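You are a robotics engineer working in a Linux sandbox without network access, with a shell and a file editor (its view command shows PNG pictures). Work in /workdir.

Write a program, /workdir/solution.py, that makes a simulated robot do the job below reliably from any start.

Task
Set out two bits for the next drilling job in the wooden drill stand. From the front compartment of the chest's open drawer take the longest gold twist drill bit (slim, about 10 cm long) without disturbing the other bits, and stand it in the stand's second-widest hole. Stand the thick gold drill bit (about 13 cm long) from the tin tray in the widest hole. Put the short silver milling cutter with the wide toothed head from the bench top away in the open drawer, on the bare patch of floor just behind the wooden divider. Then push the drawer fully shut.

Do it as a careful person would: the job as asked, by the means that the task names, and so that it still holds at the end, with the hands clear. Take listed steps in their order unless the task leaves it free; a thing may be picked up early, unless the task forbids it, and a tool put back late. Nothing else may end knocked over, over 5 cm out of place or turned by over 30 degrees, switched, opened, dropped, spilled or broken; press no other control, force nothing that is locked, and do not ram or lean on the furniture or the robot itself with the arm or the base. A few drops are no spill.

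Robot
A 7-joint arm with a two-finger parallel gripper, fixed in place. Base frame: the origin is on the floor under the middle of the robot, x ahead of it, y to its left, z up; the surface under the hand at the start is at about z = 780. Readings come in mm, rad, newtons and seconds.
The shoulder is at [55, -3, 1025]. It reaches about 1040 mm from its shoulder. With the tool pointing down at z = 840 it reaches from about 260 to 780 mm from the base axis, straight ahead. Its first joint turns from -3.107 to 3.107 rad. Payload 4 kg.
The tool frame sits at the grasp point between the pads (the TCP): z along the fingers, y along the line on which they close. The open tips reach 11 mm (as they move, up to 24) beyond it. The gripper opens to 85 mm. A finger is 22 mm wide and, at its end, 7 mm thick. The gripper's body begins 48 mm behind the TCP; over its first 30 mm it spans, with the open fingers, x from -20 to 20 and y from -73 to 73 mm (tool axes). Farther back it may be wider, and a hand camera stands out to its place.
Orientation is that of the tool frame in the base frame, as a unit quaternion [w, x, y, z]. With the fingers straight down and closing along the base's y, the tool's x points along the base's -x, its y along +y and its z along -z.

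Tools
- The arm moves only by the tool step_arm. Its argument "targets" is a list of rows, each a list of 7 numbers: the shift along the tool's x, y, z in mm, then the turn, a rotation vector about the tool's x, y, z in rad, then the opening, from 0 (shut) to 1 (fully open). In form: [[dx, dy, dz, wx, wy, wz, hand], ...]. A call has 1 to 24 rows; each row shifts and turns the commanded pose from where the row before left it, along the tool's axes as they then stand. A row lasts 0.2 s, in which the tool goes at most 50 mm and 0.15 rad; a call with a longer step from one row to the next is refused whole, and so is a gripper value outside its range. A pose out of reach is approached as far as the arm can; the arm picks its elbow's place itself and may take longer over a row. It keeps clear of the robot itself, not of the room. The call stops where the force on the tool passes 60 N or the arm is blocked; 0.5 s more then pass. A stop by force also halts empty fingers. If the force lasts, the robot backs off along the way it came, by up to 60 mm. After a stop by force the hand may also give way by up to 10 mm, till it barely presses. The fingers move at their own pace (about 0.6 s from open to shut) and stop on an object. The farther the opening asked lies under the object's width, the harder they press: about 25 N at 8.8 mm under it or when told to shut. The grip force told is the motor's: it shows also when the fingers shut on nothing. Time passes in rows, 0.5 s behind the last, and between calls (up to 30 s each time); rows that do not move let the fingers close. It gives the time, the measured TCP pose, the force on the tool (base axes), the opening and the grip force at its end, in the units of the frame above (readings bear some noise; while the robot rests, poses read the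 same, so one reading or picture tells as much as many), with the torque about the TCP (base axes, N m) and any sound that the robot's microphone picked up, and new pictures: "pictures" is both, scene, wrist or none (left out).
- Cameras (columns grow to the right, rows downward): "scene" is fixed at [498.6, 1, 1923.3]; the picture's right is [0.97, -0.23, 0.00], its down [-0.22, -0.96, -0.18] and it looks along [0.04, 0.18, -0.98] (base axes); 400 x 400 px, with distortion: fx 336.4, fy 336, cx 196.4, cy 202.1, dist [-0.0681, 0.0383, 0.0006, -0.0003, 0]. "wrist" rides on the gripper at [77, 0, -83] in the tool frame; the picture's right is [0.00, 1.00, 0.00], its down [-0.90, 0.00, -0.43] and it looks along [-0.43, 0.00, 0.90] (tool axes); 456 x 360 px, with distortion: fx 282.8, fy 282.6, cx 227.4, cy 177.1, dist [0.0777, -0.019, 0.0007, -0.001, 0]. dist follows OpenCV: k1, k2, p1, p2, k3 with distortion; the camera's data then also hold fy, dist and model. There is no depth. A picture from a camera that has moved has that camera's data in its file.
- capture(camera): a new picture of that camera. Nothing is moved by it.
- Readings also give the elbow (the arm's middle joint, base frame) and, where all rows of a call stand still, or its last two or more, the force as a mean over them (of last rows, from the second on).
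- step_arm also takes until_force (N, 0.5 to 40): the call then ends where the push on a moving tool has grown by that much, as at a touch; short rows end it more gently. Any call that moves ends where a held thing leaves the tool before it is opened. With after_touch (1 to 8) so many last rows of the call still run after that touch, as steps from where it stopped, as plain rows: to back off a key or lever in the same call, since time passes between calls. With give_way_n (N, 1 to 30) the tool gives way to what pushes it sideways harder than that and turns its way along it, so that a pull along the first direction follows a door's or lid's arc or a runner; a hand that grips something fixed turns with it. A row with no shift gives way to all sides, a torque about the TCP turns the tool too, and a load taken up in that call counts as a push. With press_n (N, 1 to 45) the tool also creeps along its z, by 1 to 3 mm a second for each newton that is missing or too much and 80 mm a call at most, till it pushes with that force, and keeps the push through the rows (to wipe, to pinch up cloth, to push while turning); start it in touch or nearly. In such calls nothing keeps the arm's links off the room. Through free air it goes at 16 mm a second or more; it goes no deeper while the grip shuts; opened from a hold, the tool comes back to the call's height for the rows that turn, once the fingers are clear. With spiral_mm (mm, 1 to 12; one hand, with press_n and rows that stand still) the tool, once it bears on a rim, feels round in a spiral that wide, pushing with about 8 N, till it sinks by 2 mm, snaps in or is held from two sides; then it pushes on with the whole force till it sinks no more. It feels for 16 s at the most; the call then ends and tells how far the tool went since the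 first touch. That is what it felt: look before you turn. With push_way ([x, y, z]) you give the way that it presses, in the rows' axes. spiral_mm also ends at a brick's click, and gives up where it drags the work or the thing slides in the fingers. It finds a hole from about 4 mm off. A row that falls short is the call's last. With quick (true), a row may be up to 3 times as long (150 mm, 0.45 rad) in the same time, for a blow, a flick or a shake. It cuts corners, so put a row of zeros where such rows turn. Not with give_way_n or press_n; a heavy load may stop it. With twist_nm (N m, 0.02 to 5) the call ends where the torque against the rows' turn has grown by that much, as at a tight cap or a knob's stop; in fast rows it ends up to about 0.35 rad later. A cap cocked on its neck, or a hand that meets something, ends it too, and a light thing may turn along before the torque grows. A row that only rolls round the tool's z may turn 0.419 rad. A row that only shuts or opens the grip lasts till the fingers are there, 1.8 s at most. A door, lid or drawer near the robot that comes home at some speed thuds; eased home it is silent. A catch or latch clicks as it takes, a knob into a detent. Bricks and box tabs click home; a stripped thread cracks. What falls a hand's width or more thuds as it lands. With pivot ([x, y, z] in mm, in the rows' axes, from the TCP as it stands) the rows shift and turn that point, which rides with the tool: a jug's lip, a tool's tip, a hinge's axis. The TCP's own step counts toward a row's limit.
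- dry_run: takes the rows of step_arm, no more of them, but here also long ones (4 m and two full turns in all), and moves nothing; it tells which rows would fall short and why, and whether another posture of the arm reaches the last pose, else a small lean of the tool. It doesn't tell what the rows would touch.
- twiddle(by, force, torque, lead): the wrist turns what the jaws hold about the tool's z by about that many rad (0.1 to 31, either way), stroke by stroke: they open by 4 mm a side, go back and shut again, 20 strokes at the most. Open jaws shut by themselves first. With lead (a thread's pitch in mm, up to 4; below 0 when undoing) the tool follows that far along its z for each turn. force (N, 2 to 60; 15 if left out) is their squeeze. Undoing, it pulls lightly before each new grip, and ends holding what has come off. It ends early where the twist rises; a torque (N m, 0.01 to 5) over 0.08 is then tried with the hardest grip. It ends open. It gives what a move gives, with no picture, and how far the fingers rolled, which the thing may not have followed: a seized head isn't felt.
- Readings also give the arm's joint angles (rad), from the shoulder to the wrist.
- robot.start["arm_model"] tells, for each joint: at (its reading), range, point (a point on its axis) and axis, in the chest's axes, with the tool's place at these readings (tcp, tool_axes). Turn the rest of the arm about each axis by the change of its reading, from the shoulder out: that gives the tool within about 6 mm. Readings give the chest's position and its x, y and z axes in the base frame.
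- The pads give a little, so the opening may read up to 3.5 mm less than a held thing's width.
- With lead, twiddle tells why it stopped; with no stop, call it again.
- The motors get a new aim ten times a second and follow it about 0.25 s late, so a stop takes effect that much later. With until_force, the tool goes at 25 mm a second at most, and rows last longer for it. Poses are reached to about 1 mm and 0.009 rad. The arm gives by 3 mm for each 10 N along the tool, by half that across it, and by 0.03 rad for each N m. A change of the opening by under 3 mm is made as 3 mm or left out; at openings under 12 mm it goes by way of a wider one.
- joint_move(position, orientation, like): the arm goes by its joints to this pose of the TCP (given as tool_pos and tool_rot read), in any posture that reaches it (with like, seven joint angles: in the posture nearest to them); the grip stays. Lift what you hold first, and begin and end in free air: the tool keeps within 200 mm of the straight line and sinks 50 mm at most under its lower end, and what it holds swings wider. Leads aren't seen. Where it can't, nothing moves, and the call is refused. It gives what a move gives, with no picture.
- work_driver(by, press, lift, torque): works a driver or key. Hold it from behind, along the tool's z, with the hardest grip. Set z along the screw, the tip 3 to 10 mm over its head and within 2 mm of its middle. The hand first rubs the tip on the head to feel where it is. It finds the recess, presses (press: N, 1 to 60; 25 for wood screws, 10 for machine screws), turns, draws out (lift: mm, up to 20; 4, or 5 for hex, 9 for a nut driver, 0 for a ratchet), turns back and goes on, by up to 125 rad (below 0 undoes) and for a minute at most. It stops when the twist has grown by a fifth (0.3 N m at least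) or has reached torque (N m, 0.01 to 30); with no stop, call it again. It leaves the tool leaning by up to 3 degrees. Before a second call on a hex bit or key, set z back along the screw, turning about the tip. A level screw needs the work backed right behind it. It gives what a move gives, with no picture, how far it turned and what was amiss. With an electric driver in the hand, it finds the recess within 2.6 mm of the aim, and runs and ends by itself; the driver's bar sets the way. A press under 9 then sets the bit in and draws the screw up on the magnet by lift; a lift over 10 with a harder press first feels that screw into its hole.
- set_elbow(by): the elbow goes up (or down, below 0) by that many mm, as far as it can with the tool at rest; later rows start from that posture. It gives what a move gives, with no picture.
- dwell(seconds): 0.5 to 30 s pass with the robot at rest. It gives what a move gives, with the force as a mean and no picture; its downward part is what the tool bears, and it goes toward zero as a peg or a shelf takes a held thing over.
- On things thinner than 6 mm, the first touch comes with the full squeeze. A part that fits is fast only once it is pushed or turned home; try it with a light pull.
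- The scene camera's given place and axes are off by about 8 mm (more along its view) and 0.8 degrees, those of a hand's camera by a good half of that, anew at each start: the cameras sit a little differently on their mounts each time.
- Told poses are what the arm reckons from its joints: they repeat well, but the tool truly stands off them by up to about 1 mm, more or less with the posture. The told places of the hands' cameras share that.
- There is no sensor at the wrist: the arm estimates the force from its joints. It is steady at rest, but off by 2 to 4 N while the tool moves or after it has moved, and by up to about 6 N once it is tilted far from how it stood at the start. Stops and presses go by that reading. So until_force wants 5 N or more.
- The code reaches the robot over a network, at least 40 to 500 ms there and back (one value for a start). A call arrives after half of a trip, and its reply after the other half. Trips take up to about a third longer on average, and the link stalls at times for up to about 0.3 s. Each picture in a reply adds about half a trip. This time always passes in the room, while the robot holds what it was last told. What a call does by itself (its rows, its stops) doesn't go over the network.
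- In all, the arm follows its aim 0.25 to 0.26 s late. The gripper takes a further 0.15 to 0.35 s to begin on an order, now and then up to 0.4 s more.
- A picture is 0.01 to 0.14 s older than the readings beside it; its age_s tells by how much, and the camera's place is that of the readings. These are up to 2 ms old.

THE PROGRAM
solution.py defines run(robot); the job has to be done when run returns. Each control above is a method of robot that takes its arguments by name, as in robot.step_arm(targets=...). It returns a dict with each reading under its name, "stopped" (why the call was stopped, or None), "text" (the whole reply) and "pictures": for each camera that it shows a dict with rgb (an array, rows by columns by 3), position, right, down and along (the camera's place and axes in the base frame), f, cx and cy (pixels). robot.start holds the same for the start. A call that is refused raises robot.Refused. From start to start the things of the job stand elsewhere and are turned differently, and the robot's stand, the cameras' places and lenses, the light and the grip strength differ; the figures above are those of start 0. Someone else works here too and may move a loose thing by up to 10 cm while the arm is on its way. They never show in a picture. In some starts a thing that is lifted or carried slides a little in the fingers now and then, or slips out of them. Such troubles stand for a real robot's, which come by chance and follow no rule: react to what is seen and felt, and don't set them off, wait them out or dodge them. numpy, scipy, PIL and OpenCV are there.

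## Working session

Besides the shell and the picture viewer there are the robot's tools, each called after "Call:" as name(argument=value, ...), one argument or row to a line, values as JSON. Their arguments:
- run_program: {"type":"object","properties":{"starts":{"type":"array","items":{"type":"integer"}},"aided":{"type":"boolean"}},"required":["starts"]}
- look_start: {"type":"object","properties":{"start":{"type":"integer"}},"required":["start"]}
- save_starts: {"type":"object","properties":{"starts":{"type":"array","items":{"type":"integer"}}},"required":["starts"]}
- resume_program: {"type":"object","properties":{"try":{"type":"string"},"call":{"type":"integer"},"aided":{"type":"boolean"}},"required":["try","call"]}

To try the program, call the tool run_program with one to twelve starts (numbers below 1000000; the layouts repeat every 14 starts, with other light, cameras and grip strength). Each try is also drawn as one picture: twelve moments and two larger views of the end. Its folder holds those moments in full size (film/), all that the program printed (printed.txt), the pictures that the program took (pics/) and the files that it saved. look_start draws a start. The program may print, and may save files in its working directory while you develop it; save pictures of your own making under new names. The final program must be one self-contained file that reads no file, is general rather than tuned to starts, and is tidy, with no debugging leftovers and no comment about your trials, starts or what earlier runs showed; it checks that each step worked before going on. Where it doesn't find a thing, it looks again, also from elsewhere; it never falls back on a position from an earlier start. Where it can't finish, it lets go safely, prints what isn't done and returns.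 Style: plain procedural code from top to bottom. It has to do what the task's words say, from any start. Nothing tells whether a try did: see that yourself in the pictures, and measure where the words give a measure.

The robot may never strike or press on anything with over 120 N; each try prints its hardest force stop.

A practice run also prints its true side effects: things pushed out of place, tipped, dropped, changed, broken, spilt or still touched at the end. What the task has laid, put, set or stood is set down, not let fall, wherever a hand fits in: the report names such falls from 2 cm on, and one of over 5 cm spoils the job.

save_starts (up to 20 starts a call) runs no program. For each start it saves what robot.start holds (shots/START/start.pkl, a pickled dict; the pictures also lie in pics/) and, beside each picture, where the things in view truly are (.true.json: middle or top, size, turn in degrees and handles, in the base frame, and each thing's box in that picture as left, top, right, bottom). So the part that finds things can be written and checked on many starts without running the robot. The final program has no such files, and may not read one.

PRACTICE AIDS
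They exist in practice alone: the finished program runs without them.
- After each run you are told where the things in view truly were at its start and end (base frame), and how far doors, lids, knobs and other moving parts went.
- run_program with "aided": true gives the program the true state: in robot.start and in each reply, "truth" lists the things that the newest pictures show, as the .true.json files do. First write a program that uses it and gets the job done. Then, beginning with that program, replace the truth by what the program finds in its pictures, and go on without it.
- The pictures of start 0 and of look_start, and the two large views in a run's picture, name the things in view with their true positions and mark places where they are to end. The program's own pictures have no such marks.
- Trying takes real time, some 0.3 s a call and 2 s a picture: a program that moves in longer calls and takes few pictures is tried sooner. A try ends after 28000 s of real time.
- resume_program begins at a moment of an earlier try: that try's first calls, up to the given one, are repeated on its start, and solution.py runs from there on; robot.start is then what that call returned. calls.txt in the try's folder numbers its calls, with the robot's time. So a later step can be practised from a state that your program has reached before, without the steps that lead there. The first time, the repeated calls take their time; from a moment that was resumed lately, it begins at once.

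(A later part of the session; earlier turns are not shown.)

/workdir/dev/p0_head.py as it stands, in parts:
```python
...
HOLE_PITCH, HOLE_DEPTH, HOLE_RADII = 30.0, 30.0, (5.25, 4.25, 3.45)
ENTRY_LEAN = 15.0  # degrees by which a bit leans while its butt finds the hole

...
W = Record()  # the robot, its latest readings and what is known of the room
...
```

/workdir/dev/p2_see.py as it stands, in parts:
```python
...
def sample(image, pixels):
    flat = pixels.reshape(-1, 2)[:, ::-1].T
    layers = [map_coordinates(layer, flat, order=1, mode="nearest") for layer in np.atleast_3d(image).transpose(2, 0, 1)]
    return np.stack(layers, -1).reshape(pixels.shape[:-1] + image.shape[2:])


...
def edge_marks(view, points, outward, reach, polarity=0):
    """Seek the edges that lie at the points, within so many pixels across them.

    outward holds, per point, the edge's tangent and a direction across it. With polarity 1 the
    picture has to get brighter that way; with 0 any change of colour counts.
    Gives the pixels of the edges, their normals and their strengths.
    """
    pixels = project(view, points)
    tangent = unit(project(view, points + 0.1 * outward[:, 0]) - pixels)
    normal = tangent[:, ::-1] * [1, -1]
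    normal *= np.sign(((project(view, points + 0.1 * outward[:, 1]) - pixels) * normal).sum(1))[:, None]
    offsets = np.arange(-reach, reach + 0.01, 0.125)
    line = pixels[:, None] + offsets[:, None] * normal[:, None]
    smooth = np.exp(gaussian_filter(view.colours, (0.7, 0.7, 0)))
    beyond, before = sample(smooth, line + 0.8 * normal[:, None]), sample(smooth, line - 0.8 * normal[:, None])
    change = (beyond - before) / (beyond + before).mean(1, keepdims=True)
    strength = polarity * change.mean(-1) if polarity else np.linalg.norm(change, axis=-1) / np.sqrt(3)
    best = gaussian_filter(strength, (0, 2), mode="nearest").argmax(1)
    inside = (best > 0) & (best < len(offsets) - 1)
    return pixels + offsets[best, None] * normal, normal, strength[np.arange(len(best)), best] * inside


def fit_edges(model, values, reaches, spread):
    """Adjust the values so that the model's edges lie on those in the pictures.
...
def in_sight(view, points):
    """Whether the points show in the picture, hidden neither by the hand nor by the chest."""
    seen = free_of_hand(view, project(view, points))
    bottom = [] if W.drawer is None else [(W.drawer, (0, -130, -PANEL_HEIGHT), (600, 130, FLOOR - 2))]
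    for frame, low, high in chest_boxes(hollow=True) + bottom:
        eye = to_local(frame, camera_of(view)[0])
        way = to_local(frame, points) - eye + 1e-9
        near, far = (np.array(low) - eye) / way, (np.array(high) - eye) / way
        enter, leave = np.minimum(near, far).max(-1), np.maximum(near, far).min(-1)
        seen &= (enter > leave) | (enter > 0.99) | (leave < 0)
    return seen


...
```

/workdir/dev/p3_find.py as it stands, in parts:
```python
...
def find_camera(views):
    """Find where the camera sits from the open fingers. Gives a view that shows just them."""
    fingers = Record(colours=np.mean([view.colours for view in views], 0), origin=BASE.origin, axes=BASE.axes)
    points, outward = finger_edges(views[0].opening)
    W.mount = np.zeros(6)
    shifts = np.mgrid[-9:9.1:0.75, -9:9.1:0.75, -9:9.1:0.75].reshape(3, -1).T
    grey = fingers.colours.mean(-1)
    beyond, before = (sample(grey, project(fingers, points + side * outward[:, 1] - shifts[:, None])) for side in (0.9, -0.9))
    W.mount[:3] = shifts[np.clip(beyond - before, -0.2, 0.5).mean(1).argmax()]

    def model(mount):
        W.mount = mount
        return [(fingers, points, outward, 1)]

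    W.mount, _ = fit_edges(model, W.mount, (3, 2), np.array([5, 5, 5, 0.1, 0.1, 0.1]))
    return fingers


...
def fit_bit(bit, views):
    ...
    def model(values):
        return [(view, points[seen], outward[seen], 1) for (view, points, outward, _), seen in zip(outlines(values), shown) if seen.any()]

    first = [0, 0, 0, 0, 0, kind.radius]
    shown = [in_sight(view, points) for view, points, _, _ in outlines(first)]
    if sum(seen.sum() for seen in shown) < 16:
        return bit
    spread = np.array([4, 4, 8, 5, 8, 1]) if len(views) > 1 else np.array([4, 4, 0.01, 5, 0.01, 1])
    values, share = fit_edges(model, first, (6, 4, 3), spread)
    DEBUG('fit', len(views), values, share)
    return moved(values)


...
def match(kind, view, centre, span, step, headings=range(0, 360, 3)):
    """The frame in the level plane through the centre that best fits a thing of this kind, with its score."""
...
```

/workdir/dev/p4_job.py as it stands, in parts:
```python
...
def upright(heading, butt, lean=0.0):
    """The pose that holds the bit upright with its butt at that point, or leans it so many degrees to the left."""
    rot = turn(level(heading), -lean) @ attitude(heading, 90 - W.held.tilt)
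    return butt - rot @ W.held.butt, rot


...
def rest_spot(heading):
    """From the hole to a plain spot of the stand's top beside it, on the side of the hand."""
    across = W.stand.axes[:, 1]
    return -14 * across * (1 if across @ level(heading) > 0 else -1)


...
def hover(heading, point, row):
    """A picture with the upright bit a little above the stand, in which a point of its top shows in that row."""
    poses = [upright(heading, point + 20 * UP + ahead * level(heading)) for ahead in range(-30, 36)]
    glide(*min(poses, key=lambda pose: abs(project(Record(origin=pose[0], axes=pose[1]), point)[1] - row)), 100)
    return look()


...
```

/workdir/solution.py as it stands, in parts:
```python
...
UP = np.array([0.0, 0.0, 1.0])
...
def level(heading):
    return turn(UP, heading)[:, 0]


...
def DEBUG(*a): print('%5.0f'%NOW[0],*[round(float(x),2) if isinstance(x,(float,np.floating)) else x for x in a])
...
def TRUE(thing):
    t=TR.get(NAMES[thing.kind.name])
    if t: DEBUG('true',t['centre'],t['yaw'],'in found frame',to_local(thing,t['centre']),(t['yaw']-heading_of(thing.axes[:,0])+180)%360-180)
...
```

```bash
cd /workdir; sed -n 1,300p dev/p4_job.py
```

```text
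# ---------------------------------------------------------------- looking round

def go_to(poses):
    """Go to the best of these poses in free air; the earlier ones are preferred."""
    plans = [Record(poses=[pose], cost=0.3 * i + 4 * edge_risk(pose[0][0])) for i, pose in enumerate(poses)]
    travel(choose(plans, W.opening, W.held).joints)


def aimed(point, distance, rot, aside=0.0):
    """The pose in which the camera has the point at this distance, above the fingers in its picture."""
    return point - rot @ (CAMERA_PLACE + distance * turn([0, 1, 0], -13)[:, 2] + [0, aside, 0]), rot


def bench_view(y):
    """A picture of the bench from high above."""
    go_to([(np.array([380.0, y, z]), attitude(0, 35)) for z in (1330.0, 1270.0, 1210.0)])
    return look()


def drawer_view(x, y, z, lean):
    go_to([(to_base(W.drawer, (x - back, y, z + back)), W.drawer.axes @ attitude(0, lean)) for back in (0, 20, 40)])
    return look()


def low_view(x, y):
    """A picture of the bench round that place."""
    go_to([aimed(np.array([x, y, BENCH]), distance, attitude(0, lean)) for distance in (340, 380, 450) for lean in (22, 30, 15)])
    return look()


def tour(stops):
    """Yield a picture per stop (a function that takes one, and its arguments), save where the arm can't get."""
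    for take_view, *arguments in stops:
        try:
            yield take_view(*arguments)
        except Failed:
            continue


def survey():
    """Look over the bench; find how the camera sits, and the drawer. Gives the pictures."""
    first = postures(np.array([380.0, 150.0, 1330.0]), attitude(0, 35))[0]
    if not (jump(first) or jump((W.joints + first) / 2) and jump(first)):
        travel(first)
    views = [bench_view(y) for y in (-80, 150, 380)]
    find_camera(views)
    for more in (265, 35, 495, -195, None):
        found = max((search(view, brightness, drawer_pattern, np.array([520, view.origin[1], PANEL_TOP]), 200, 1.5, range(-16, 17), 145)
                     for view in views), key=lambda frame: frame.score)
        drawer, share = max((fit_frame(found, drawer_edges(), [view], (4, 2)) for view in views), key=lambda fit: fit[1])
        DEBUG('drawer', round(found.score, 2), drawer.origin, round(share, 2), W.mount)
        if found.score > 0.15 and share > 0.5:
            break
        if more is None:
            raise Failed("the open drawer is not to be found")
        views.append(bench_view(more))
    W.drawer = Record(origin=drawer.origin, axes=drawer.axes, out=160.0)
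    inside = [drawer_view(25, 70, 130, 45), drawer_view(35, -50, 105, 42)]
    drawer, _ = fit_frame(drawer, drawer_edges(), inside, (6, 3, 2))
    W.drawer = Record(origin=drawer.origin, axes=drawer.axes, out=160.0)
    W.drawer.out = measure_out(inside)
    DEBUG('drawer', W.drawer.origin, heading_of(W.drawer.axes[:, 0]), W.drawer.out)
    return views, inside


def spot_stand(view, centre, span, step):
    """Seek the stand in a picture and note where it is. Tells whether it was found."""
    found = search(view, brightness, stand_pattern, np.r_[centre[:2], BENCH + STAND_HEIGHT], span, step)
    if found.score < 0.25:
        return False
    stand, share = fit_frame(found, stand_edges(), [view], (4, 2, 1.5))
    DEBUG('stand', round(found.score, 2), stand.origin, round(heading_of(stand.axes[:, 0]), 1), round(share, 2))
    if share > 0.7:
        W.stand = stand
    return share > 0.7


def seek_stand(views):
    """Find the stand in the pictures at hand, or else in new ones."""
    fresh = tour((bench_view, y) for y in (380, 490, 265, 150, -80, -300))
    if not any(spot_stand(view, np.array([450, view.origin[1]]), 350, 2.5) for view in itertools.chain(views, fresh)):
        raise Failed("the drill stand is not to be found")


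def seek_patch(views):
    """Find the bare patch in the drawer in the pictures at hand, or else in new ones."""
    fresh = tour((drawer_view, 70, y, 70, 32) for y in (-30, 30))
    for view in itertools.chain(views, fresh):
        W.patch = find_patch(view)
        if W.patch is not None:
            return
    raise Failed("there is no bare patch behind the divider")


def over_drawer(point):
    x, y, _ = to_local(W.drawer, point)
    return x > -20 and abs(y) < PANEL_HALF_WIDTH


def spot(kind, view):
    """Seek the thing in a picture: in the drawer if the camera is close above that, else on the bench."""
    if over_drawer(view.origin) and view.origin[2] < PANEL_TOP + 180:
        return recognise(kind, view, to_base(W.drawer, (110, 0, FLOOR + 10)), 140)
    step = 2.0 if view.origin[2] > BENCH + 400 else 1.25
    return recognise(kind, view, np.array([view.origin[0] + 60, view.origin[1], BENCH + kind.radius + 2]), 180 * step, step)


def fresh_views(kind, near):
    """New pictures of the bench and of the drawer's inside, those of the nearest places first."""
    rows = {-160: (-170, 60, 290), -70: (-280, -60, 180, 400), 90: (-320, -80, 80, 320)}
    places = [near, *to_base(W.drawer, [(x, y, 0) for x in rows for y in rows[x]])]
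    close = []
    for place in sorted(places, key=lambda place: np.linalg.norm((place - near)[:2])):
        if not over_drawer(place):
            close.append((low_view, max(place[0], BENCH_EDGE + 120), place[1]))
        elif kind is not CUTTER:
            close.append((drawer_view, 65, 0.4 * to_local(W.drawer, place)[1], 60, 28))
    return tour(close + [(bench_view, W.drawer.origin[1] + y) for y in (0, -300, 300)])


def seek(kind, views, near, misses):
    """Find the thing in the pictures at hand, or else in new ones; not where it has twice been missed."""
    for view in itertools.chain(views, fresh_views(kind, near)):
        thing = spot(kind, view)
        if thing is not None and sum(np.linalg.norm(thing.origin - miss) < 20 for miss in misses) < 2:
            return thing
    raise Failed(f"the {kind.name} is not to be found")


# ---------------------------------------------------------------- taking and laying down

def approach(thing, style):
    """Poses from free air down to the one in which the fingers hold the thing where it lies.

    The style tells how the hand stands, and how it shifts and leans back on its way up.
    """
    point = to_base(thing, (thing.kind.grip_at - thing.kind.length / 2, 0, 0))
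    heading, poses = heading_of(thing.axes[:, 0]) + style.about, []
    for height in (165, 110, 65, 25, 0):
        share = max(height - 25, 0) / 140
        rot = attitude(heading, style.lean + share * style.unlean, style.side)
        poses.append((point + height * UP + share * style.shift - (tip_reach(2 * thing.kind.radius) - thing.kind.depth) * rot[:, 2], rot))
    return poses


def approaches(thing, stances):
    """Plans to reach the thing in the stances (about, lean, side, cost)."""
    if not in_drawer(thing.origin):
        ways = itertools.product((0, -40, -80), (0,), (0, 12, 24))
    elif to_local(W.drawer, thing.origin)[0] > W.drawer.out - 100:
        ways = itertools.product((-40, -70, -100), (0, -30, 30), (0, 10, 20))
    else:
        ways = itertools.product((0, -25, 25), (0, -30, 30), (0, 10, 20))
    ways = [(W.drawer.axes @ (x, y, 0), unlean) for x, y, unlean in ways]
    styles = [Record(about=about, lean=lean, side=side, shift=shift, unlean=unlean, cost=cost + 0.01 * np.abs(shift).sum() + 0.03 * unlean)
              for about, lean, side, cost in stances for shift, unlean in ways]
    return [Record(poses=approach(thing, style), cost=style.cost, style=style) for style in styles]


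def hold_in(thing, style):
    """How the thing will lie in the hand when it is taken in this style."""
    held = hold_of(thing.kind, np.degrees(np.arcsin(thing.axes[2, 0])) * (-1 if style.about else 1) - style.lean)
    if style.about:
        held.butt, held.along = held.butt + 2 * thing.kind.grip_at * held.along, -held.along
    return held


def frames(pose, thing):
    """Whether the camera has both ends of the thing well within its picture in this pose."""
    ends = to_base(thing, [(s * (thing.kind.length / 2 + 12), 0, 0) for s in (-1, 1)])
    return (np.abs(project(Record(origin=pose[0], axes=pose[1]), ends) - (228, 150)) < (200, 140)).all()


def plan_taking(thing):
    if thing.kind is CUTTER:
        stances = [(about, lean, side, 0.3 * abs(lean) + 0.3 * abs(side))
                   for about in (0, 180) for lean in (0, -6, -12, -20) for side in (0, -6, 6, -12, 12)]
    else:  # the camera goes to the tip, and the hand leans that way, so that it later sees past the butt
        leans = (-10, -7, -16) if in_drawer(thing.origin) else (-10, -14, -18)
        stances = [(0, lean, side, 0.3 * abs(lean + 10) + 0.5 * abs(side) + 3 * max(abs(side) - 10, 0))
                   for lean in leans for side in (0, -5, 5, -10, 10, -15, 15, -20, 20)]
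    plans = [plan for plan in approaches(thing, stances) if frames(plan.poses[0], thing)]
    if not plans:
        raise NoRoom("the hand cannot see it from above")
    return choose(plans, thing.kind.jaws, hold_in(thing, plans[0].style))


def side_views(pose, reach):
    """Pictures from both sides of the pose, as far from it as there is room."""
    views = []
    for s in (-1, 1):
        for distance in np.arange(reach, -1, -10):
            aside = (pose[0] + s * distance * pose[1][:, 1], pose[1])
            if hand_clearance(*between([pose, aside]), W.opening, None, True) > 12 and follow(W.joints, [aside]) is not None:
                glide(*aside)
                views.append(look())
                break
    glide(*pose)
    return views


def lower(position, rot, force=6.0, speed=20.0):
    """Go gently to the pose. Tells whether a touch ended the move."""
    return move(position, rot, speed, until_force=force)


def come_over(thing):
    """Go over the thing and find it again from there. Gives its frame and the style in which to take it."""
    for _ in range(4):
        plan = plan_taking(thing)
        DEBUG('plan', vars(plan.style), round(plan.room), plan.joints)
        travel(plan.joints)
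        seen = recognise(thing.kind, look(), thing.origin, 130)
        if seen is None:
            raise Failed(f"the {thing.kind.name} is not where it seemed to be")
        if np.linalg.norm(seen.origin - thing.origin) < 10 and seen.axes[:, 0] @ thing.axes[:, 0] > 0.985:
            return seen, plan.style
        thing = seen
    raise Failed(f"the {thing.kind.name} keeps moving")


def last_look(thing):
    """With the fingers just above the thing, see that it still lies there, and exactly where."""
    kind, view = thing.kind, look()
    seen = match(kind, view, thing.origin, 12, 0.6, heading_of(thing.axes[:, 0]) + np.arange(-12, 13, 2))
    DEBUG('last look', seen.score, to_local(thing, seen.origin), heading_of(thing.axes.T @ seen.axes[:, 0]))
    if seen.score < kind.least_score / 2 or abs(to_local(thing, seen.origin)[1]) > 5:
        raise Failed(f"the {kind.name} has been moved")
    return thing if kind is CUTTER else fit_bit(thing, [view])


def take(thing):
    """Look closely at the thing, grip it and lift it out into free air."""
    kind = thing.kind
    set_opening(kind.jaws)
    thing, style = come_over(thing)
    W.way_out = approach(thing, style)
    if kind is not CUTTER:
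        thing = fit_bit(thing, side_views(W.way_out[0], 80))
        W.way_out = approach(thing, style)
    glide_through(W.way_out[1:4], 100)
    thing = last_look(thing)
    TRUE(thing)
    W.way_out = approach(thing, style)
    position, rot = W.way_out[-1]
    glide(position + 12 * UP, rot, 60)
    if lower(position - (0 if in_drawer(position) else 7) * UP, rot):
        DEBUG('touched', W.position - position)
        glide(W.position + 0.7 * UP, rot)
    set_opening(0)
    DEBUG('grip', W.position - position, W.opening)
    if not holding(kind):
        set_opening(kind.jaws)
        raise Failed(f"the fingers missed the {kind.name}")
    W.held, W.source = hold_in(thing, style), thing
    W.gripped_tilt = W.held.tilt
    leave()


def leave():
    """Go back up the way that led down."""
    higher = [pose for pose in W.way_out[::-1] if pose[0][2] > W.position[2] + 8]
    if higher:
        glide(*higher[0], 50)
        glide_through(higher, 120)
    W.way_out = []


def plan_laying(places):
    about, plans = 180 if W.held.along[0] < 0 else 0, []
    for place in places:
        plans += approaches(place, [(about, -W.held.tilt, side, 0.15 * abs(side) + place.cost) for side in (0, -13, 13, -17, 17, -21, 21)])
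    return choose(plans, 2 * W.held.kind.radius + 7, W.held)


def lay(places):
    """Set the held thing down in one of these frames, let go and leave."""
    kind, plan = W.held.kind, plan_laying(places)
    DEBUG('lay', vars(plan.style), round(plan.room), plan.joints, heading_of(plan.poses[-1][1][:, 0]))
    travel(plan.joints)
    W.way_out = plan.poses
    glide_through(plan.poses[1:4], 100)
    position, rot = plan.poses[-1]
    if not lower(position - 8 * UP, rot):
        raise Failed(f"the {kind.name} did not come down as expected")
    DEBUG('laid', W.position - position)
    glide(W.position + 0.7 * UP)
    set_opening(2 * kind.radius + 7)
    W.held = None
    leave()


def set_aside():
    """Lay the held thing on a bare part of the bench, to be gripped anew."""
    kind, (front, middle) = W.held.kind, W.drawer.origin[:2]
    xs, ys = np.arange(BENCH_EDGE + 50, front + 20, 2.0), middle + np.arange(-400, -40, 2.0)
    bare = is_bare(*top_view(low_view(front - 90, middle - 200), BASE, xs, ys, BENCH))
    row, column, radius = widest_gap(binary_closing(bare, iterations=3))  # specks of dirt don't count
    DEBUG('aside', xs[column], ys[row], 2 * radius)
```

```bash
cd /workdir; sed -n 300,600p dev/p4_job.py; cat dev/dbg.py
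```

```text
    DEBUG('aside', xs[column], ys[row], 2 * radius)
    if 2 * radius < kind.length / 2:
        raise Failed("there is no bare spot on the bench")
    place = np.array([xs[column], ys[row], BENCH + kind.radius])
    lay([Record(kind=kind, origin=place, axes=turn(UP, heading), cost=0.0) for heading in (0, -45, 45, -90, 90)])


# ---------------------------------------------------------------- standing a bit in its hole

def upright(heading, butt, lean=0.0):
    """The pose that holds the bit upright with its butt at that point, or leans it so many degrees to the left."""
    rot = turn(level(heading), -lean) @ attitude(heading, 90 - W.held.tilt)
    return butt - rot @ W.held.butt, rot


def butt_now():
    return W.position + W.rot @ W.held.butt


def rest_spot(heading):
    """From the hole to a plain spot of the stand's top beside it, on the side of the hand."""
    across = W.stand.axes[:, 1]
    return -14 * across * (1 if across @ level(heading) > 0 else -1)


def plan_standing():
    """From where the hand comes to the hole, and to which side it leans the bit to set it in."""
    hole, plans = to_base(W.stand, hole_place(W.held.kind.hole)), []
    for heading, lean in itertools.product(range(-120, 160, 5), (-ENTRY_LEAN, ENTRY_LEAN)):
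        ahead, spot = level(heading), hole + rest_spot(heading)
        before = (hole + 110 * UP, hole + 20 * UP + 14 * ahead, 2 * hole - spot + 20 * UP - 10 * ahead, spot, hole + 15 * UP)
        after = (hole, hole - HOLE_DEPTH * UP, hole - 20 * UP - 45 * ahead, hole + 40 * UP - 55 * ahead)
        poses = [upright(heading, butt) for butt in before] + [upright(heading, hole, lean)] + [upright(heading, butt) for butt in after]
        plans.append(Record(poses=poses, cost=0.2 * max(abs(heading) - 30, 0), heading=heading, lean=lean))
    return choose(plans, 2 * W.held.kind.radius + 3)


def stand_view(heading):
    """A picture of the stand from about that heading, in which it lies beside the fingers."""
    go_to([aimed(W.stand.origin, 320, attitude(heading + veer, lean), aside)
           for lean in (40, 30, 50, 20) for veer in (0, -20, 20) for aside in (-100, 100)])
    return look()


def check_stand():
    """Look at the bit in the hand and at the stand. Tells whether that was found."""
    view = stand_view(plan_standing().heading)
    W.held, _ = fit_hold(gold_rows(view))
    return spot_stand(view, W.stand.origin, 130, 1.5)


def hover(heading, point, row):
    """A picture with the upright bit a little above the stand, in which a point of its top shows in that row."""
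    poses = [upright(heading, point + 20 * UP + ahead * level(heading)) for ahead in range(-30, 36)]
    glide(*min(poses, key=lambda pose: abs(project(Record(origin=pose[0], axes=pose[1]), point)[1] - row)), 100)
    return look()


def sight_hole(heading, hole):
    """Find the hole, which is expected at this place, past the butt of the bit."""
    return measure_hole(hover(heading, hole, max(339, mark_rows(W.held)[2] + 14)), W.held.kind.hole, hole)


def feel_hold(heading, hole):
    """Find exactly where the butt of the bit is: see it against the stand's top, then set it on that."""
    collar, tip, butt = mark_rows(W.held)
    spot = hole + rest_spot(heading)
    view = hover(heading, 2 * hole - spot, butt + 2)
    seen_collar, seen_tip = gold_rows(view)
    seen_butt = butt_row(view, butt + seen_collar - collar)
    glide(*upright(heading, spot + 15 * UP))
    if not lower(*upright(heading, spot - 12 * UP), speed=10):
        raise Failed("the bit did not meet the stand")
    # Wood behind the tip can pass for gold, so the tip's earlier row gets its chance too.
    fits = [fit_hold([seen_collar, row, seen_butt], W.position[2] - hole[2]) for row in (seen_tip, tip)]
    held, misfit = min(fits, key=lambda fit: fit[1])
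    glide(W.position + 10 * UP, speed=40)
    if misfit > 4:
        raise Failed("the bit has shifted in the fingers")
    W.held = held


def enter_hole(heading, lean, hole):
    """Dip the edge of the leaning bit's butt into the hole, hook the rim and straighten it. Tells whether it is in."""
    kind, way = W.held.kind, np.sign(lean) * level(heading + 90)
    start = hole - 0.46 * kind.radius * way
    for _ in range(4):  # the joints stick a little: come down again till the butt is on its line
        glide_through([upright(heading, start + height * UP, lean) for height in (10, 4)], 30)
        if np.linalg.norm((butt_now() - start)[:2]) < 0.5:
            break
    DEBUG('over', _, butt_now() - start)
    lower(W.position - 6 * UP, W.rot, 5, 10)
    start, play = butt_now(), HOLE_RADII[kind.hole] - kind.radius
    steps = ((2.7, 0.2, lean), (3.4, -1.3, lean), (3.9, -2.5, lean / 2), (4.2, -4.5, 0))
    move_through([upright(heading, start + (on + play) * way + up * UP, slant) for on, up, slant in steps], 10, until_force=10)
    DEBUG('entered', start - hole, butt_now() - hole, W.stopped)
    return butt_now()[2] < start[2] - 3


def sink(heading, top):
    """Lower the bit to the bottom of its hole; where it binds, rock it to the side where it gives. Gives its depth."""
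    rock, deepest, rocks = 0.0, -np.inf, [0.0]
    while rocks and deepest < HOLE_DEPTH - 3:
        swing = rocks.pop(0) - rock
        if swing:
            pivot, rot = butt_now() + (top - butt_now()[2]) / 2 * UP, turn(level(heading + 90), swing)
            move(pivot + rot @ (W.position - pivot), rot @ W.rot)
        rock += swing
        lower(W.position - (butt_now()[2] - top + HOLE_DEPTH + 4) * UP, W.rot, 7, 15)
        DEBUG('depth', rock, top - butt_now()[2], W.force)
        if top - butt_now()[2] > deepest + 0.8:
            deepest, way = top - butt_now()[2], 1 if swing > 0 else -1
            rocks = [rock + way * more for more in (1.5, -1.5, 3.0, -3.0, 0.0) if abs(rock + way * more) < 10]
    return deepest


def stand_bit():
    """Stand the held bit in its hole, let go and see that it stands."""
    kind = W.held.kind
    if not check_stand():
        seek_stand([])
        if not check_stand():
            raise Failed("the drill stand is not to be made out")
    plan = plan_standing()
    DEBUG('standing', plan.heading, plan.lean, round(plan.room), plan.joints)
    heading, ahead = plan.heading, level(plan.heading)
    travel(plan.joints)
    W.way_out = plan.poses[:2]
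    hole = sight_hole(heading, to_base(W.stand, hole_place(kind.hole)))
    feel_hold(heading, hole)
    for shift in (0.0, 1.2, -1.2):
        hole = sight_hole(heading, hole)
        if enter_hole(heading, plan.lean, hole + shift * ahead):
            break
        glide(W.position + 12 * UP, speed=30)
    else:
        raise Failed("the bit does not find its hole")
    if sink(heading, hole[2]) < 8:
        raise Failed("the bit does not go down its hole")
    hole = np.r_[butt_now()[:2], hole[2]]
    set_opening(2 * kind.radius + 5.5)
    W.held, W.standing[kind.hole] = None, kind.length - HOLE_DEPTH
    here, rot = W.position, W.rot
    glide(here - 45 * ahead + 10 * UP, rot, 60)
    view = look()
    glide_through([(here - 55 * ahead + 70 * UP, rot), (here - 55 * ahead + 110 * UP, rot)], 120)
    W.way_out = []
    if not stands(view, kind, hole):
        raise Failed("the bit does not stand in its hole")


def is_standing(kind):
    """Look from above whether the bit stands in its hole."""
    W.standing[kind.hole] = kind.length - HOLE_DEPTH
    view = stand_view(0)
    if spot_stand(view, W.stand.origin, 130, 1.5) and stands(view, kind, to_base(W.stand, hole_place(kind.hole))):
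        return True
    del W.standing[kind.hole]
    return False


# ---------------------------------------------------------------- the cutter and the drawer

def put_away():
    """Lay the held cutter on the bare patch behind the divider."""
    patch = to_base(W.drawer, W.patch + 8 * UP)
    lay([Record(kind=CUTTER, origin=patch, axes=W.drawer.axes @ turn(UP, heading + veer), cost=0.1 * abs(veer))
         for heading in (90, -90) for veer in (0, -25, 25)])
    if not patch_is_covered(drawer_view(70, 0, 70, 32)):
        raise Failed("the cutter does not lie on the patch")


def pushing(depth, heading):
    """The pose in which the edge of the shut fingertips is where the panel is when pushed in by so much.

    The hand leans farther back as it nears the chest, to keep clear of the handle above.
    """
    rot = W.drawer.axes @ attitude(heading, 42 + 20 * max(depth, 0) / W.drawer.out)
    return to_base(W.drawer, (depth, 0, -20)) - rot @ (FINGER_HALF_WIDTH, 0, tip_reach(0)), rot


def pushed_in():
    return to_local(W.drawer, W.position + W.rot @ (FINGER_HALF_WIDTH, 0, tip_reach(0)))[0]


def shut_drawer():
    """Push the drawer home with the shut fingers on its panel, above the handle."""
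    set_opening(0)
    out = W.drawer.out
    plan = choose([Record(poses=[pushing(depth, heading) for depth in (-55, -20)], heading=heading, cost=0.2 * abs(heading + 15))
                   for heading in (-15, 0, -30, 15)], 0.0)
    DEBUG('push', plan.heading, plan.room, plan.joints)
    travel(plan.joints)
    glide(*plan.poses[1], 60)
    for depth, speed, force in ((out - 16, 25, 40), (out + 15, 4, 25), (out + 20, 8, 40), (out + 20, 8, None)):
        stopped = move(*pushing(depth, plan.heading), speed, **({"until_force": force} if force else {}))
        DEBUG('pushed', depth, stopped, pushed_in(), W.force, W.joints)
        shut = stopped and pushed_in() > out - 11
        if shut:
            break
    glide(*pushing(pushed_in() - 70, plan.heading), 60)
    if not shut:
        raise Failed("the drawer does not go fully in")


# ---------------------------------------------------------------- the job

def recover():
    """After a step has failed, see whether the hand still holds its thing, and go back into free air."""
    for tries_left in (1, 0):
        if W.held is not None:
            set_opening(0)
            W.held = W.held if holding(W.held.kind) else None
        try:
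            return leave()
        except Failed:
            if not tries_left:
                raise


def worked(step, *arguments):
    """Take a step. Where it fails, say so and get ready for another try."""
    try:
        step(*arguments)
    except Failed as failure:
        print(f"A try failed because {failure}.")
        recover()
        return False
    return True


def is_in_place(kind):
    return patch_is_covered(drawer_view(70, -25, 70, 32)) if kind is CUTTER else is_standing(kind)


def fetch_and_place(kind, views, near):
    """Find the thing, take it and put it in its place; after a mishap, go on from how things then are."""
    place, misses = put_away if kind is CUTTER else stand_bit, []
    for _ in range(9):
        thing, views, W.source = seek(kind, views, near, misses), [], None
        worked(take, thing)
        if W.source is None:
            near = thing.origin
            misses.append(near)
            continue
        if any(W.held is not None and worked(place) for _ in range(2)):
            return
        if W.held is not None and not worked(set_aside) and W.held is not None:
            break
        near = W.position
        if is_in_place(kind):
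            return
    raise Failed(f"no try with the {kind.name} worked")


def let_go():
    """Put back what the hand still holds."""
    try:
        recover()
        if W.held is not None:
            lay([Record(**vars(W.source), cost=0.0)])
    except (Failed, W.robot.Refused) as failure:
        print(f"The hand could not get clear: {failure}.")


def run(robot):
    W.robot, W.arm, W.lens = robot, arm_model(robot.start), robot.start["pictures"]["wrist"]
    W.offset, W.mount, W.hand = np.zeros(3), np.zeros(6), 1.0
    W.held = W.drawer = W.stand = None
    W.standing, W.way_out = {3: 57.0, 4: 46.0}, []
    note(robot.start)
    undone = ["stand the slim bit", "stand the thick bit", "put the cutter away", "shut the drawer"]
    try:
        bench_views, drawer_views = survey()
        seek_stand(bench_views[::-1])
        seek_patch(drawer_views[::-1])
        for kind, views, near in ((SLIM, drawer_views, (80, 0, 0)), (THICK, bench_views, (100, -300, 0)), (CUTTER, [], (-100, -50, 0))):
            fetch_and_place(kind, views, to_base(W.drawer, near))
            undone.pop(0)
        if not worked(shut_drawer):
            shut_drawer()
        print("Done.")
    except (Failed, robot.Refused) as failure:
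        let_go()
        print(f"Stopped because {failure}. Not done: {', '.join(undone)}.")


# ---- DEV
import pickle, time, sys, traceback
np.set_printoptions(precision=2, suppress=True, linewidth=200)
LOG=[]; TR={}; NOW=[0]
def DEBUG(*a): print('%5.0f'%NOW[0],*[round(float(x),2) if isinstance(x,(float,np.floating)) else x for x in a])
_note=note
def note(reply):
    NOW[0]=reply['time']
    for t in reply.get('truth') or []: TR[t['name']]=t
    r=_note(reply)
    if reply['stopped'] and 'as was asked' not in reply['stopped']: DEBUG('STOP',reply['stopped'][:120],W.position)
    for line in reply.get('text','').split('\n'):
        if 'sound' in line.lower() or 'heard' in line.lower(): DEBUG('SOUND',line[:120])
    return r
_look=look
def look():
    r=note(W.robot.step_arm(targets=still_rows(3),pictures='wrist')); f=sys._getframe(1)
    name='%02d_%s'%(len(LOG),f.f_code.co_name); v=view_of(r['pictures']['wrist']); v.name=name
    state={k:getattr(W,k,None) for k in('held','drawer','stand','mount')}; state['standing']=dict(W.standing)
    LOG.append((name,'wrist',{'pictures':r['pictures'],'truth':r.get('truth')},{k:v for k,v in r.items() if k!='pictures'},pickle.dumps({k:{a:b for a,b in vars(x).items() if a!='kind'}|({'kind':x.kind.name} if hasattr(x,'kind') else {}) if isinstance(x,Record) else x for k,x in state.items()})))
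    return v
NAMES={'slim gold bit':'6.8 mm twist drill bit','thick gold bit':'used 10 mm twist drill bit','milling cutter':'T-slot mill'}
def TRUE(thing):
    t=TR.get(NAMES[thing.kind.name])
    if t: DEBUG('true',t['centre'],t['yaw'],'in found frame',to_local(thing,t['centre']),(t['yaw']-heading_of(thing.axes[:,0])+180)%360-180)
def SWEEP(): list(fresh_views(THICK,W.position))
def begin(robot):
    W.robot=robot; W.offset=np.zeros(3); W.hand=1.0; W.held=None; W.drawer=None; W.stand=None; W.standing={3:57,4:46}; W.arm=arm_model(robot.start); W.mount=np.zeros(6)
    W.lens=(robot.start.get('pictures') or {}).get('wrist') or robot.capture(camera='wrist')['pictures']['wrist']
    for i in range(8): note(robot.start)
_run=run
def run(robot):
    out=sys.stdout; sys.stdout=open('debug.txt','w')
    try: _run(robot)
    except Exception: traceback.print_exc(file=sys.stdout)
    finally:
        pickle.dump(LOG,open('log.pkl','wb')); sys.stdout.close(); sys.stdout=out
        print(''.join(l for l in open('debug.txt') if not l.startswith(' '))[-400:])
```

```bash
cd /workdir
python3 - <<'E'
import re
def sub(f,a,b):
    s=open(f).read(); assert s.count(a)==1,(f,a,s.count(a)); open(f,'w').write(s.replace(a,b))
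sub('dev/p3_find.py',"    values, share = fit_edges(model, first, (6, 4, 3), spread)\n    DEBUG('fit', len(views), values, share)","    values, _ = fit_edges(model, first, (6, 4, 3), spread)\n    DEBUG('fit', len(views), values, _)")
sub('dev/p0_head.py',"ENTRY_LEAN = 15.0","OWN_BITS = {3: 57.0, 4: 46.0}  # how far the bits in its two narrowest holes stand above it\nENTRY_LEAN = 15.0")
sub('dev/p4_job.py',"W.standing, W.way_out = {3: 57.0, 4: 46.0}, []","W.standing, W.way_out = dict(OWN_BITS), []")
sub('dev/p3_find.py','''"""Find where the camera sits from the open fingers. Gives a view that shows just them."""''','''"""Find how the camera sits on its mount, from where the open fingers show in the pictures."""''')
sub('dev/p3_find.py',"np.array([5, 5, 5, 0.1, 0.1, 0.1]))\n    return fingers\n","np.array([5, 5, 5, 0.1, 0.1, 0.1]))\n")
E
cat > dev/final.py <<'E'
import re
parts=['p0_head.py','p1_arm.py','p2_see.py','p3_find.py','p4_job.py']
text='\n\n\n'.join(open('/workdir/dev/'+p).read().strip('\n') for p in parts)+'\n'
text=''.join(l for l in text.splitlines(True) if not re.match(r'\s*(DEBUG|TRUE)\(',l))
open('/workdir/solution.py','w').write(text)
compile(text,'solution.py','exec'); print(len(text.splitlines()),'lines')
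E
python3 dev/final.py; grep -n "DEBUG\|TRUE(\|truth\|open(\|pickle" solution.py; python3 -m pyflakes solution.py 2>&1 | head; 
python3 - <<'E'
import ast,builtins,collections
src=open('/workdir/solution.py').read(); t=ast.parse(src)
top={}
for n in t.body:
    if isinstance(n,(ast.FunctionDef,ast.ClassDef)): top[n.name]=n
    elif isinstance(n,ast.Assign):
        for x in ast.walk(n.targets[0]):
            if isinstance(x,ast.Name): top[x.id]=n
    elif isinstance(n,(ast.Import,ast.ImportFrom)):
        for a in n.names: top[a.asname or a.name]=n
loads=collections.Counter(x.id for x in ast.walk(t) if isinstance(x,ast.Name) and isinstance(x.ctx,ast.Load))
print('unused top',[k for k in top if not loads[k]])
for f in t.body:
    if isinstance(f,ast.FunctionDef):
        st={x.id for x in ast.walk(f) if isinstance(x,ast.Name) and isinstance(x.ctx,ast.Store)}|{a.arg for x in ast.walk(f) if isinstance(x,ast.arguments) for a in x.args+([x.vararg] if x.vararg else [])+([x.kwarg] if x.kwarg else [])}|{x.name for x in ast.walk(f) if isinstance(x,(ast.FunctionDef,ast.ExceptHandler)) and x is not f and x.name}
        ld={x.id for x in ast.walk(f) if isinstance(x,ast.Name) and isinstance(x.ctx,ast.Load)}
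        if st-ld-{'_'}: print(f.name,'unused',st-ld-{'_'})
        und=ld-st-set(top)-set(dir(builtins))
        if und: print(f.name,'undefined',und)
        sh=(st&set(top))
        if sh: print(f.name,'shadows',sh)
print(max(map(len,src.splitlines())), sum(len(l)>130 for l in src.splitlines()))
E
```

```text
1550 lines
python3.13: No module named pyflakes
unused top ['run']
edge_marks shadows {'line'}
in_sight shadows {'leave'}
plan_standing shadows {'spot'}
feel_hold shadows {'spot'}
139 10
```

```bash
cd /workdir; python3 - <<'E'
import re
def sub(f,a,b):
    s=open(f).read(); assert s.count(a)==1,(f,a,s.count(a)); open(f,'w').write(s.replace(a,b))
f='dev/p2_see.py'
sub(f,"    line = pixels[:, None] + offsets","    probe = pixels[:, None] + offsets")
sub(f,"sample(smooth, line + 0.8 * normal[:, None]), sample(smooth, line - 0.8 * normal[:, None])","sample(smooth, probe + 0.8 * normal[:, None]), sample(smooth, probe - 0.8 * normal[:, None])")
sub(f,"enter, leave = np.minimum","first, last = np.minimum")
sub(f,"(enter > leave) | (enter > 0.99) | (leave < 0)","(first > last) | (first > 0.99) | (last < 0)")
f='dev/p4_job.py'
sub(f,"ahead, spot = level(heading), hole + rest_spot(heading)","ahead, rest = level(heading), hole + rest_spot(heading)")
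sub(f,"2 * hole - spot + 20 * UP - 10 * ahead, spot, hole + 15 * UP)","2 * hole - rest + 20 * UP - 10 * ahead, rest, hole + 15 * UP)")
sub(f,"    spot = hole + rest_spot(heading)\n    view = hover(heading, 2 * hole - spot, butt + 2)","    rest = hole + rest_spot(heading)\n    view = hover(heading, 2 * hole - rest, butt + 2)")
sub(f,"upright(heading, spot + 15 * UP)","upright(heading, rest + 15 * UP)")
sub(f,"upright(heading, spot - 12 * UP)","upright(heading, rest - 12 * UP)")
E
python3 dev/final.py; awk 'length>130{print FILENAME": "FNR": "length}' solution.py; cp solution.py dev/final_v1.py; grep -n "#" solution.py | grep -v "# ------" | cut -c1-190
```

```text
1550 lines
solution.py: 221: 132
solution.py: 283: 137
solution.py: 793: 138
solution.py: 807: 132
solution.py: 1032: 136
solution.py: 1123: 138
solution.py: 1136: 139
solution.py: 1248: 139
solution.py: 1304: 137
solution.py: 1542: 136
20:# The hand, in the tool frame.
26:# The drawer, in its own frame: origin at the middle of the front panel's upper outer edge,
27:# x into the drawer, y to the left, z up.
30:DEPTHS, ACROSS = np.arange(90.0, 250.0), np.arange(-112.0, 113.0)  # the part of its floor that is mapped
32:# The stand: a block with a row of five holes.
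35:OWN_BITS = {3: 57.0, 4: 46.0}  # how far the bits in its two narrowest holes stand above it
36:ENTRY_LEAN = 15.0  # degrees by which a bit leans while its butt finds the hole
38:# The things to move. Lengths along them count from the butt, the end of the shank; a thing's frame
39:# has its origin in its middle and x towards its tip or head. A bit is gold from its collar to its point.
40:# The fingers come with an opening of jaws and reach down to depth below its axis.
47:BUTT_ROUNDING = 1.0  # by so much the outline of a butt falls short of the shank's radius
49:W = Record()  # the robot, its latest readings and what is known of the room
201:             ((gap - 33, -65, 88), (gap, 65, 100)),  # the handle of the drawer above
202:             ((-33, -65, -59), (0, 65, -47))]  # the drawer's own handle
216:        walls.append((W.drawer, (W.drawer.out, -2000, -400), (2000, 2000, -120)))  # things at the back of the bench
852:            # The gold part looks alike from both ends, so the shank decides.
886:    # A little towards the drawer's middle, where the hand has more room.
945:    if abs(held.tilt - W.gripped_tilt) < 3:  # so small a turn may as well be an error of the camera
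1159:    else:  # the camera goes to the tip, and the hand leans that way, so that it later sees past the butt
1272:    row, column, radius = widest_gap(binary_closing(bare, iterations=3))  # specks of dirt don't count
1345:    # Wood behind the tip can pass for gold, so the tip's earlier row gets its chance too.
1358:    for _ in range(4):  # the joints stick a little: come down again till the butt is on its line
```

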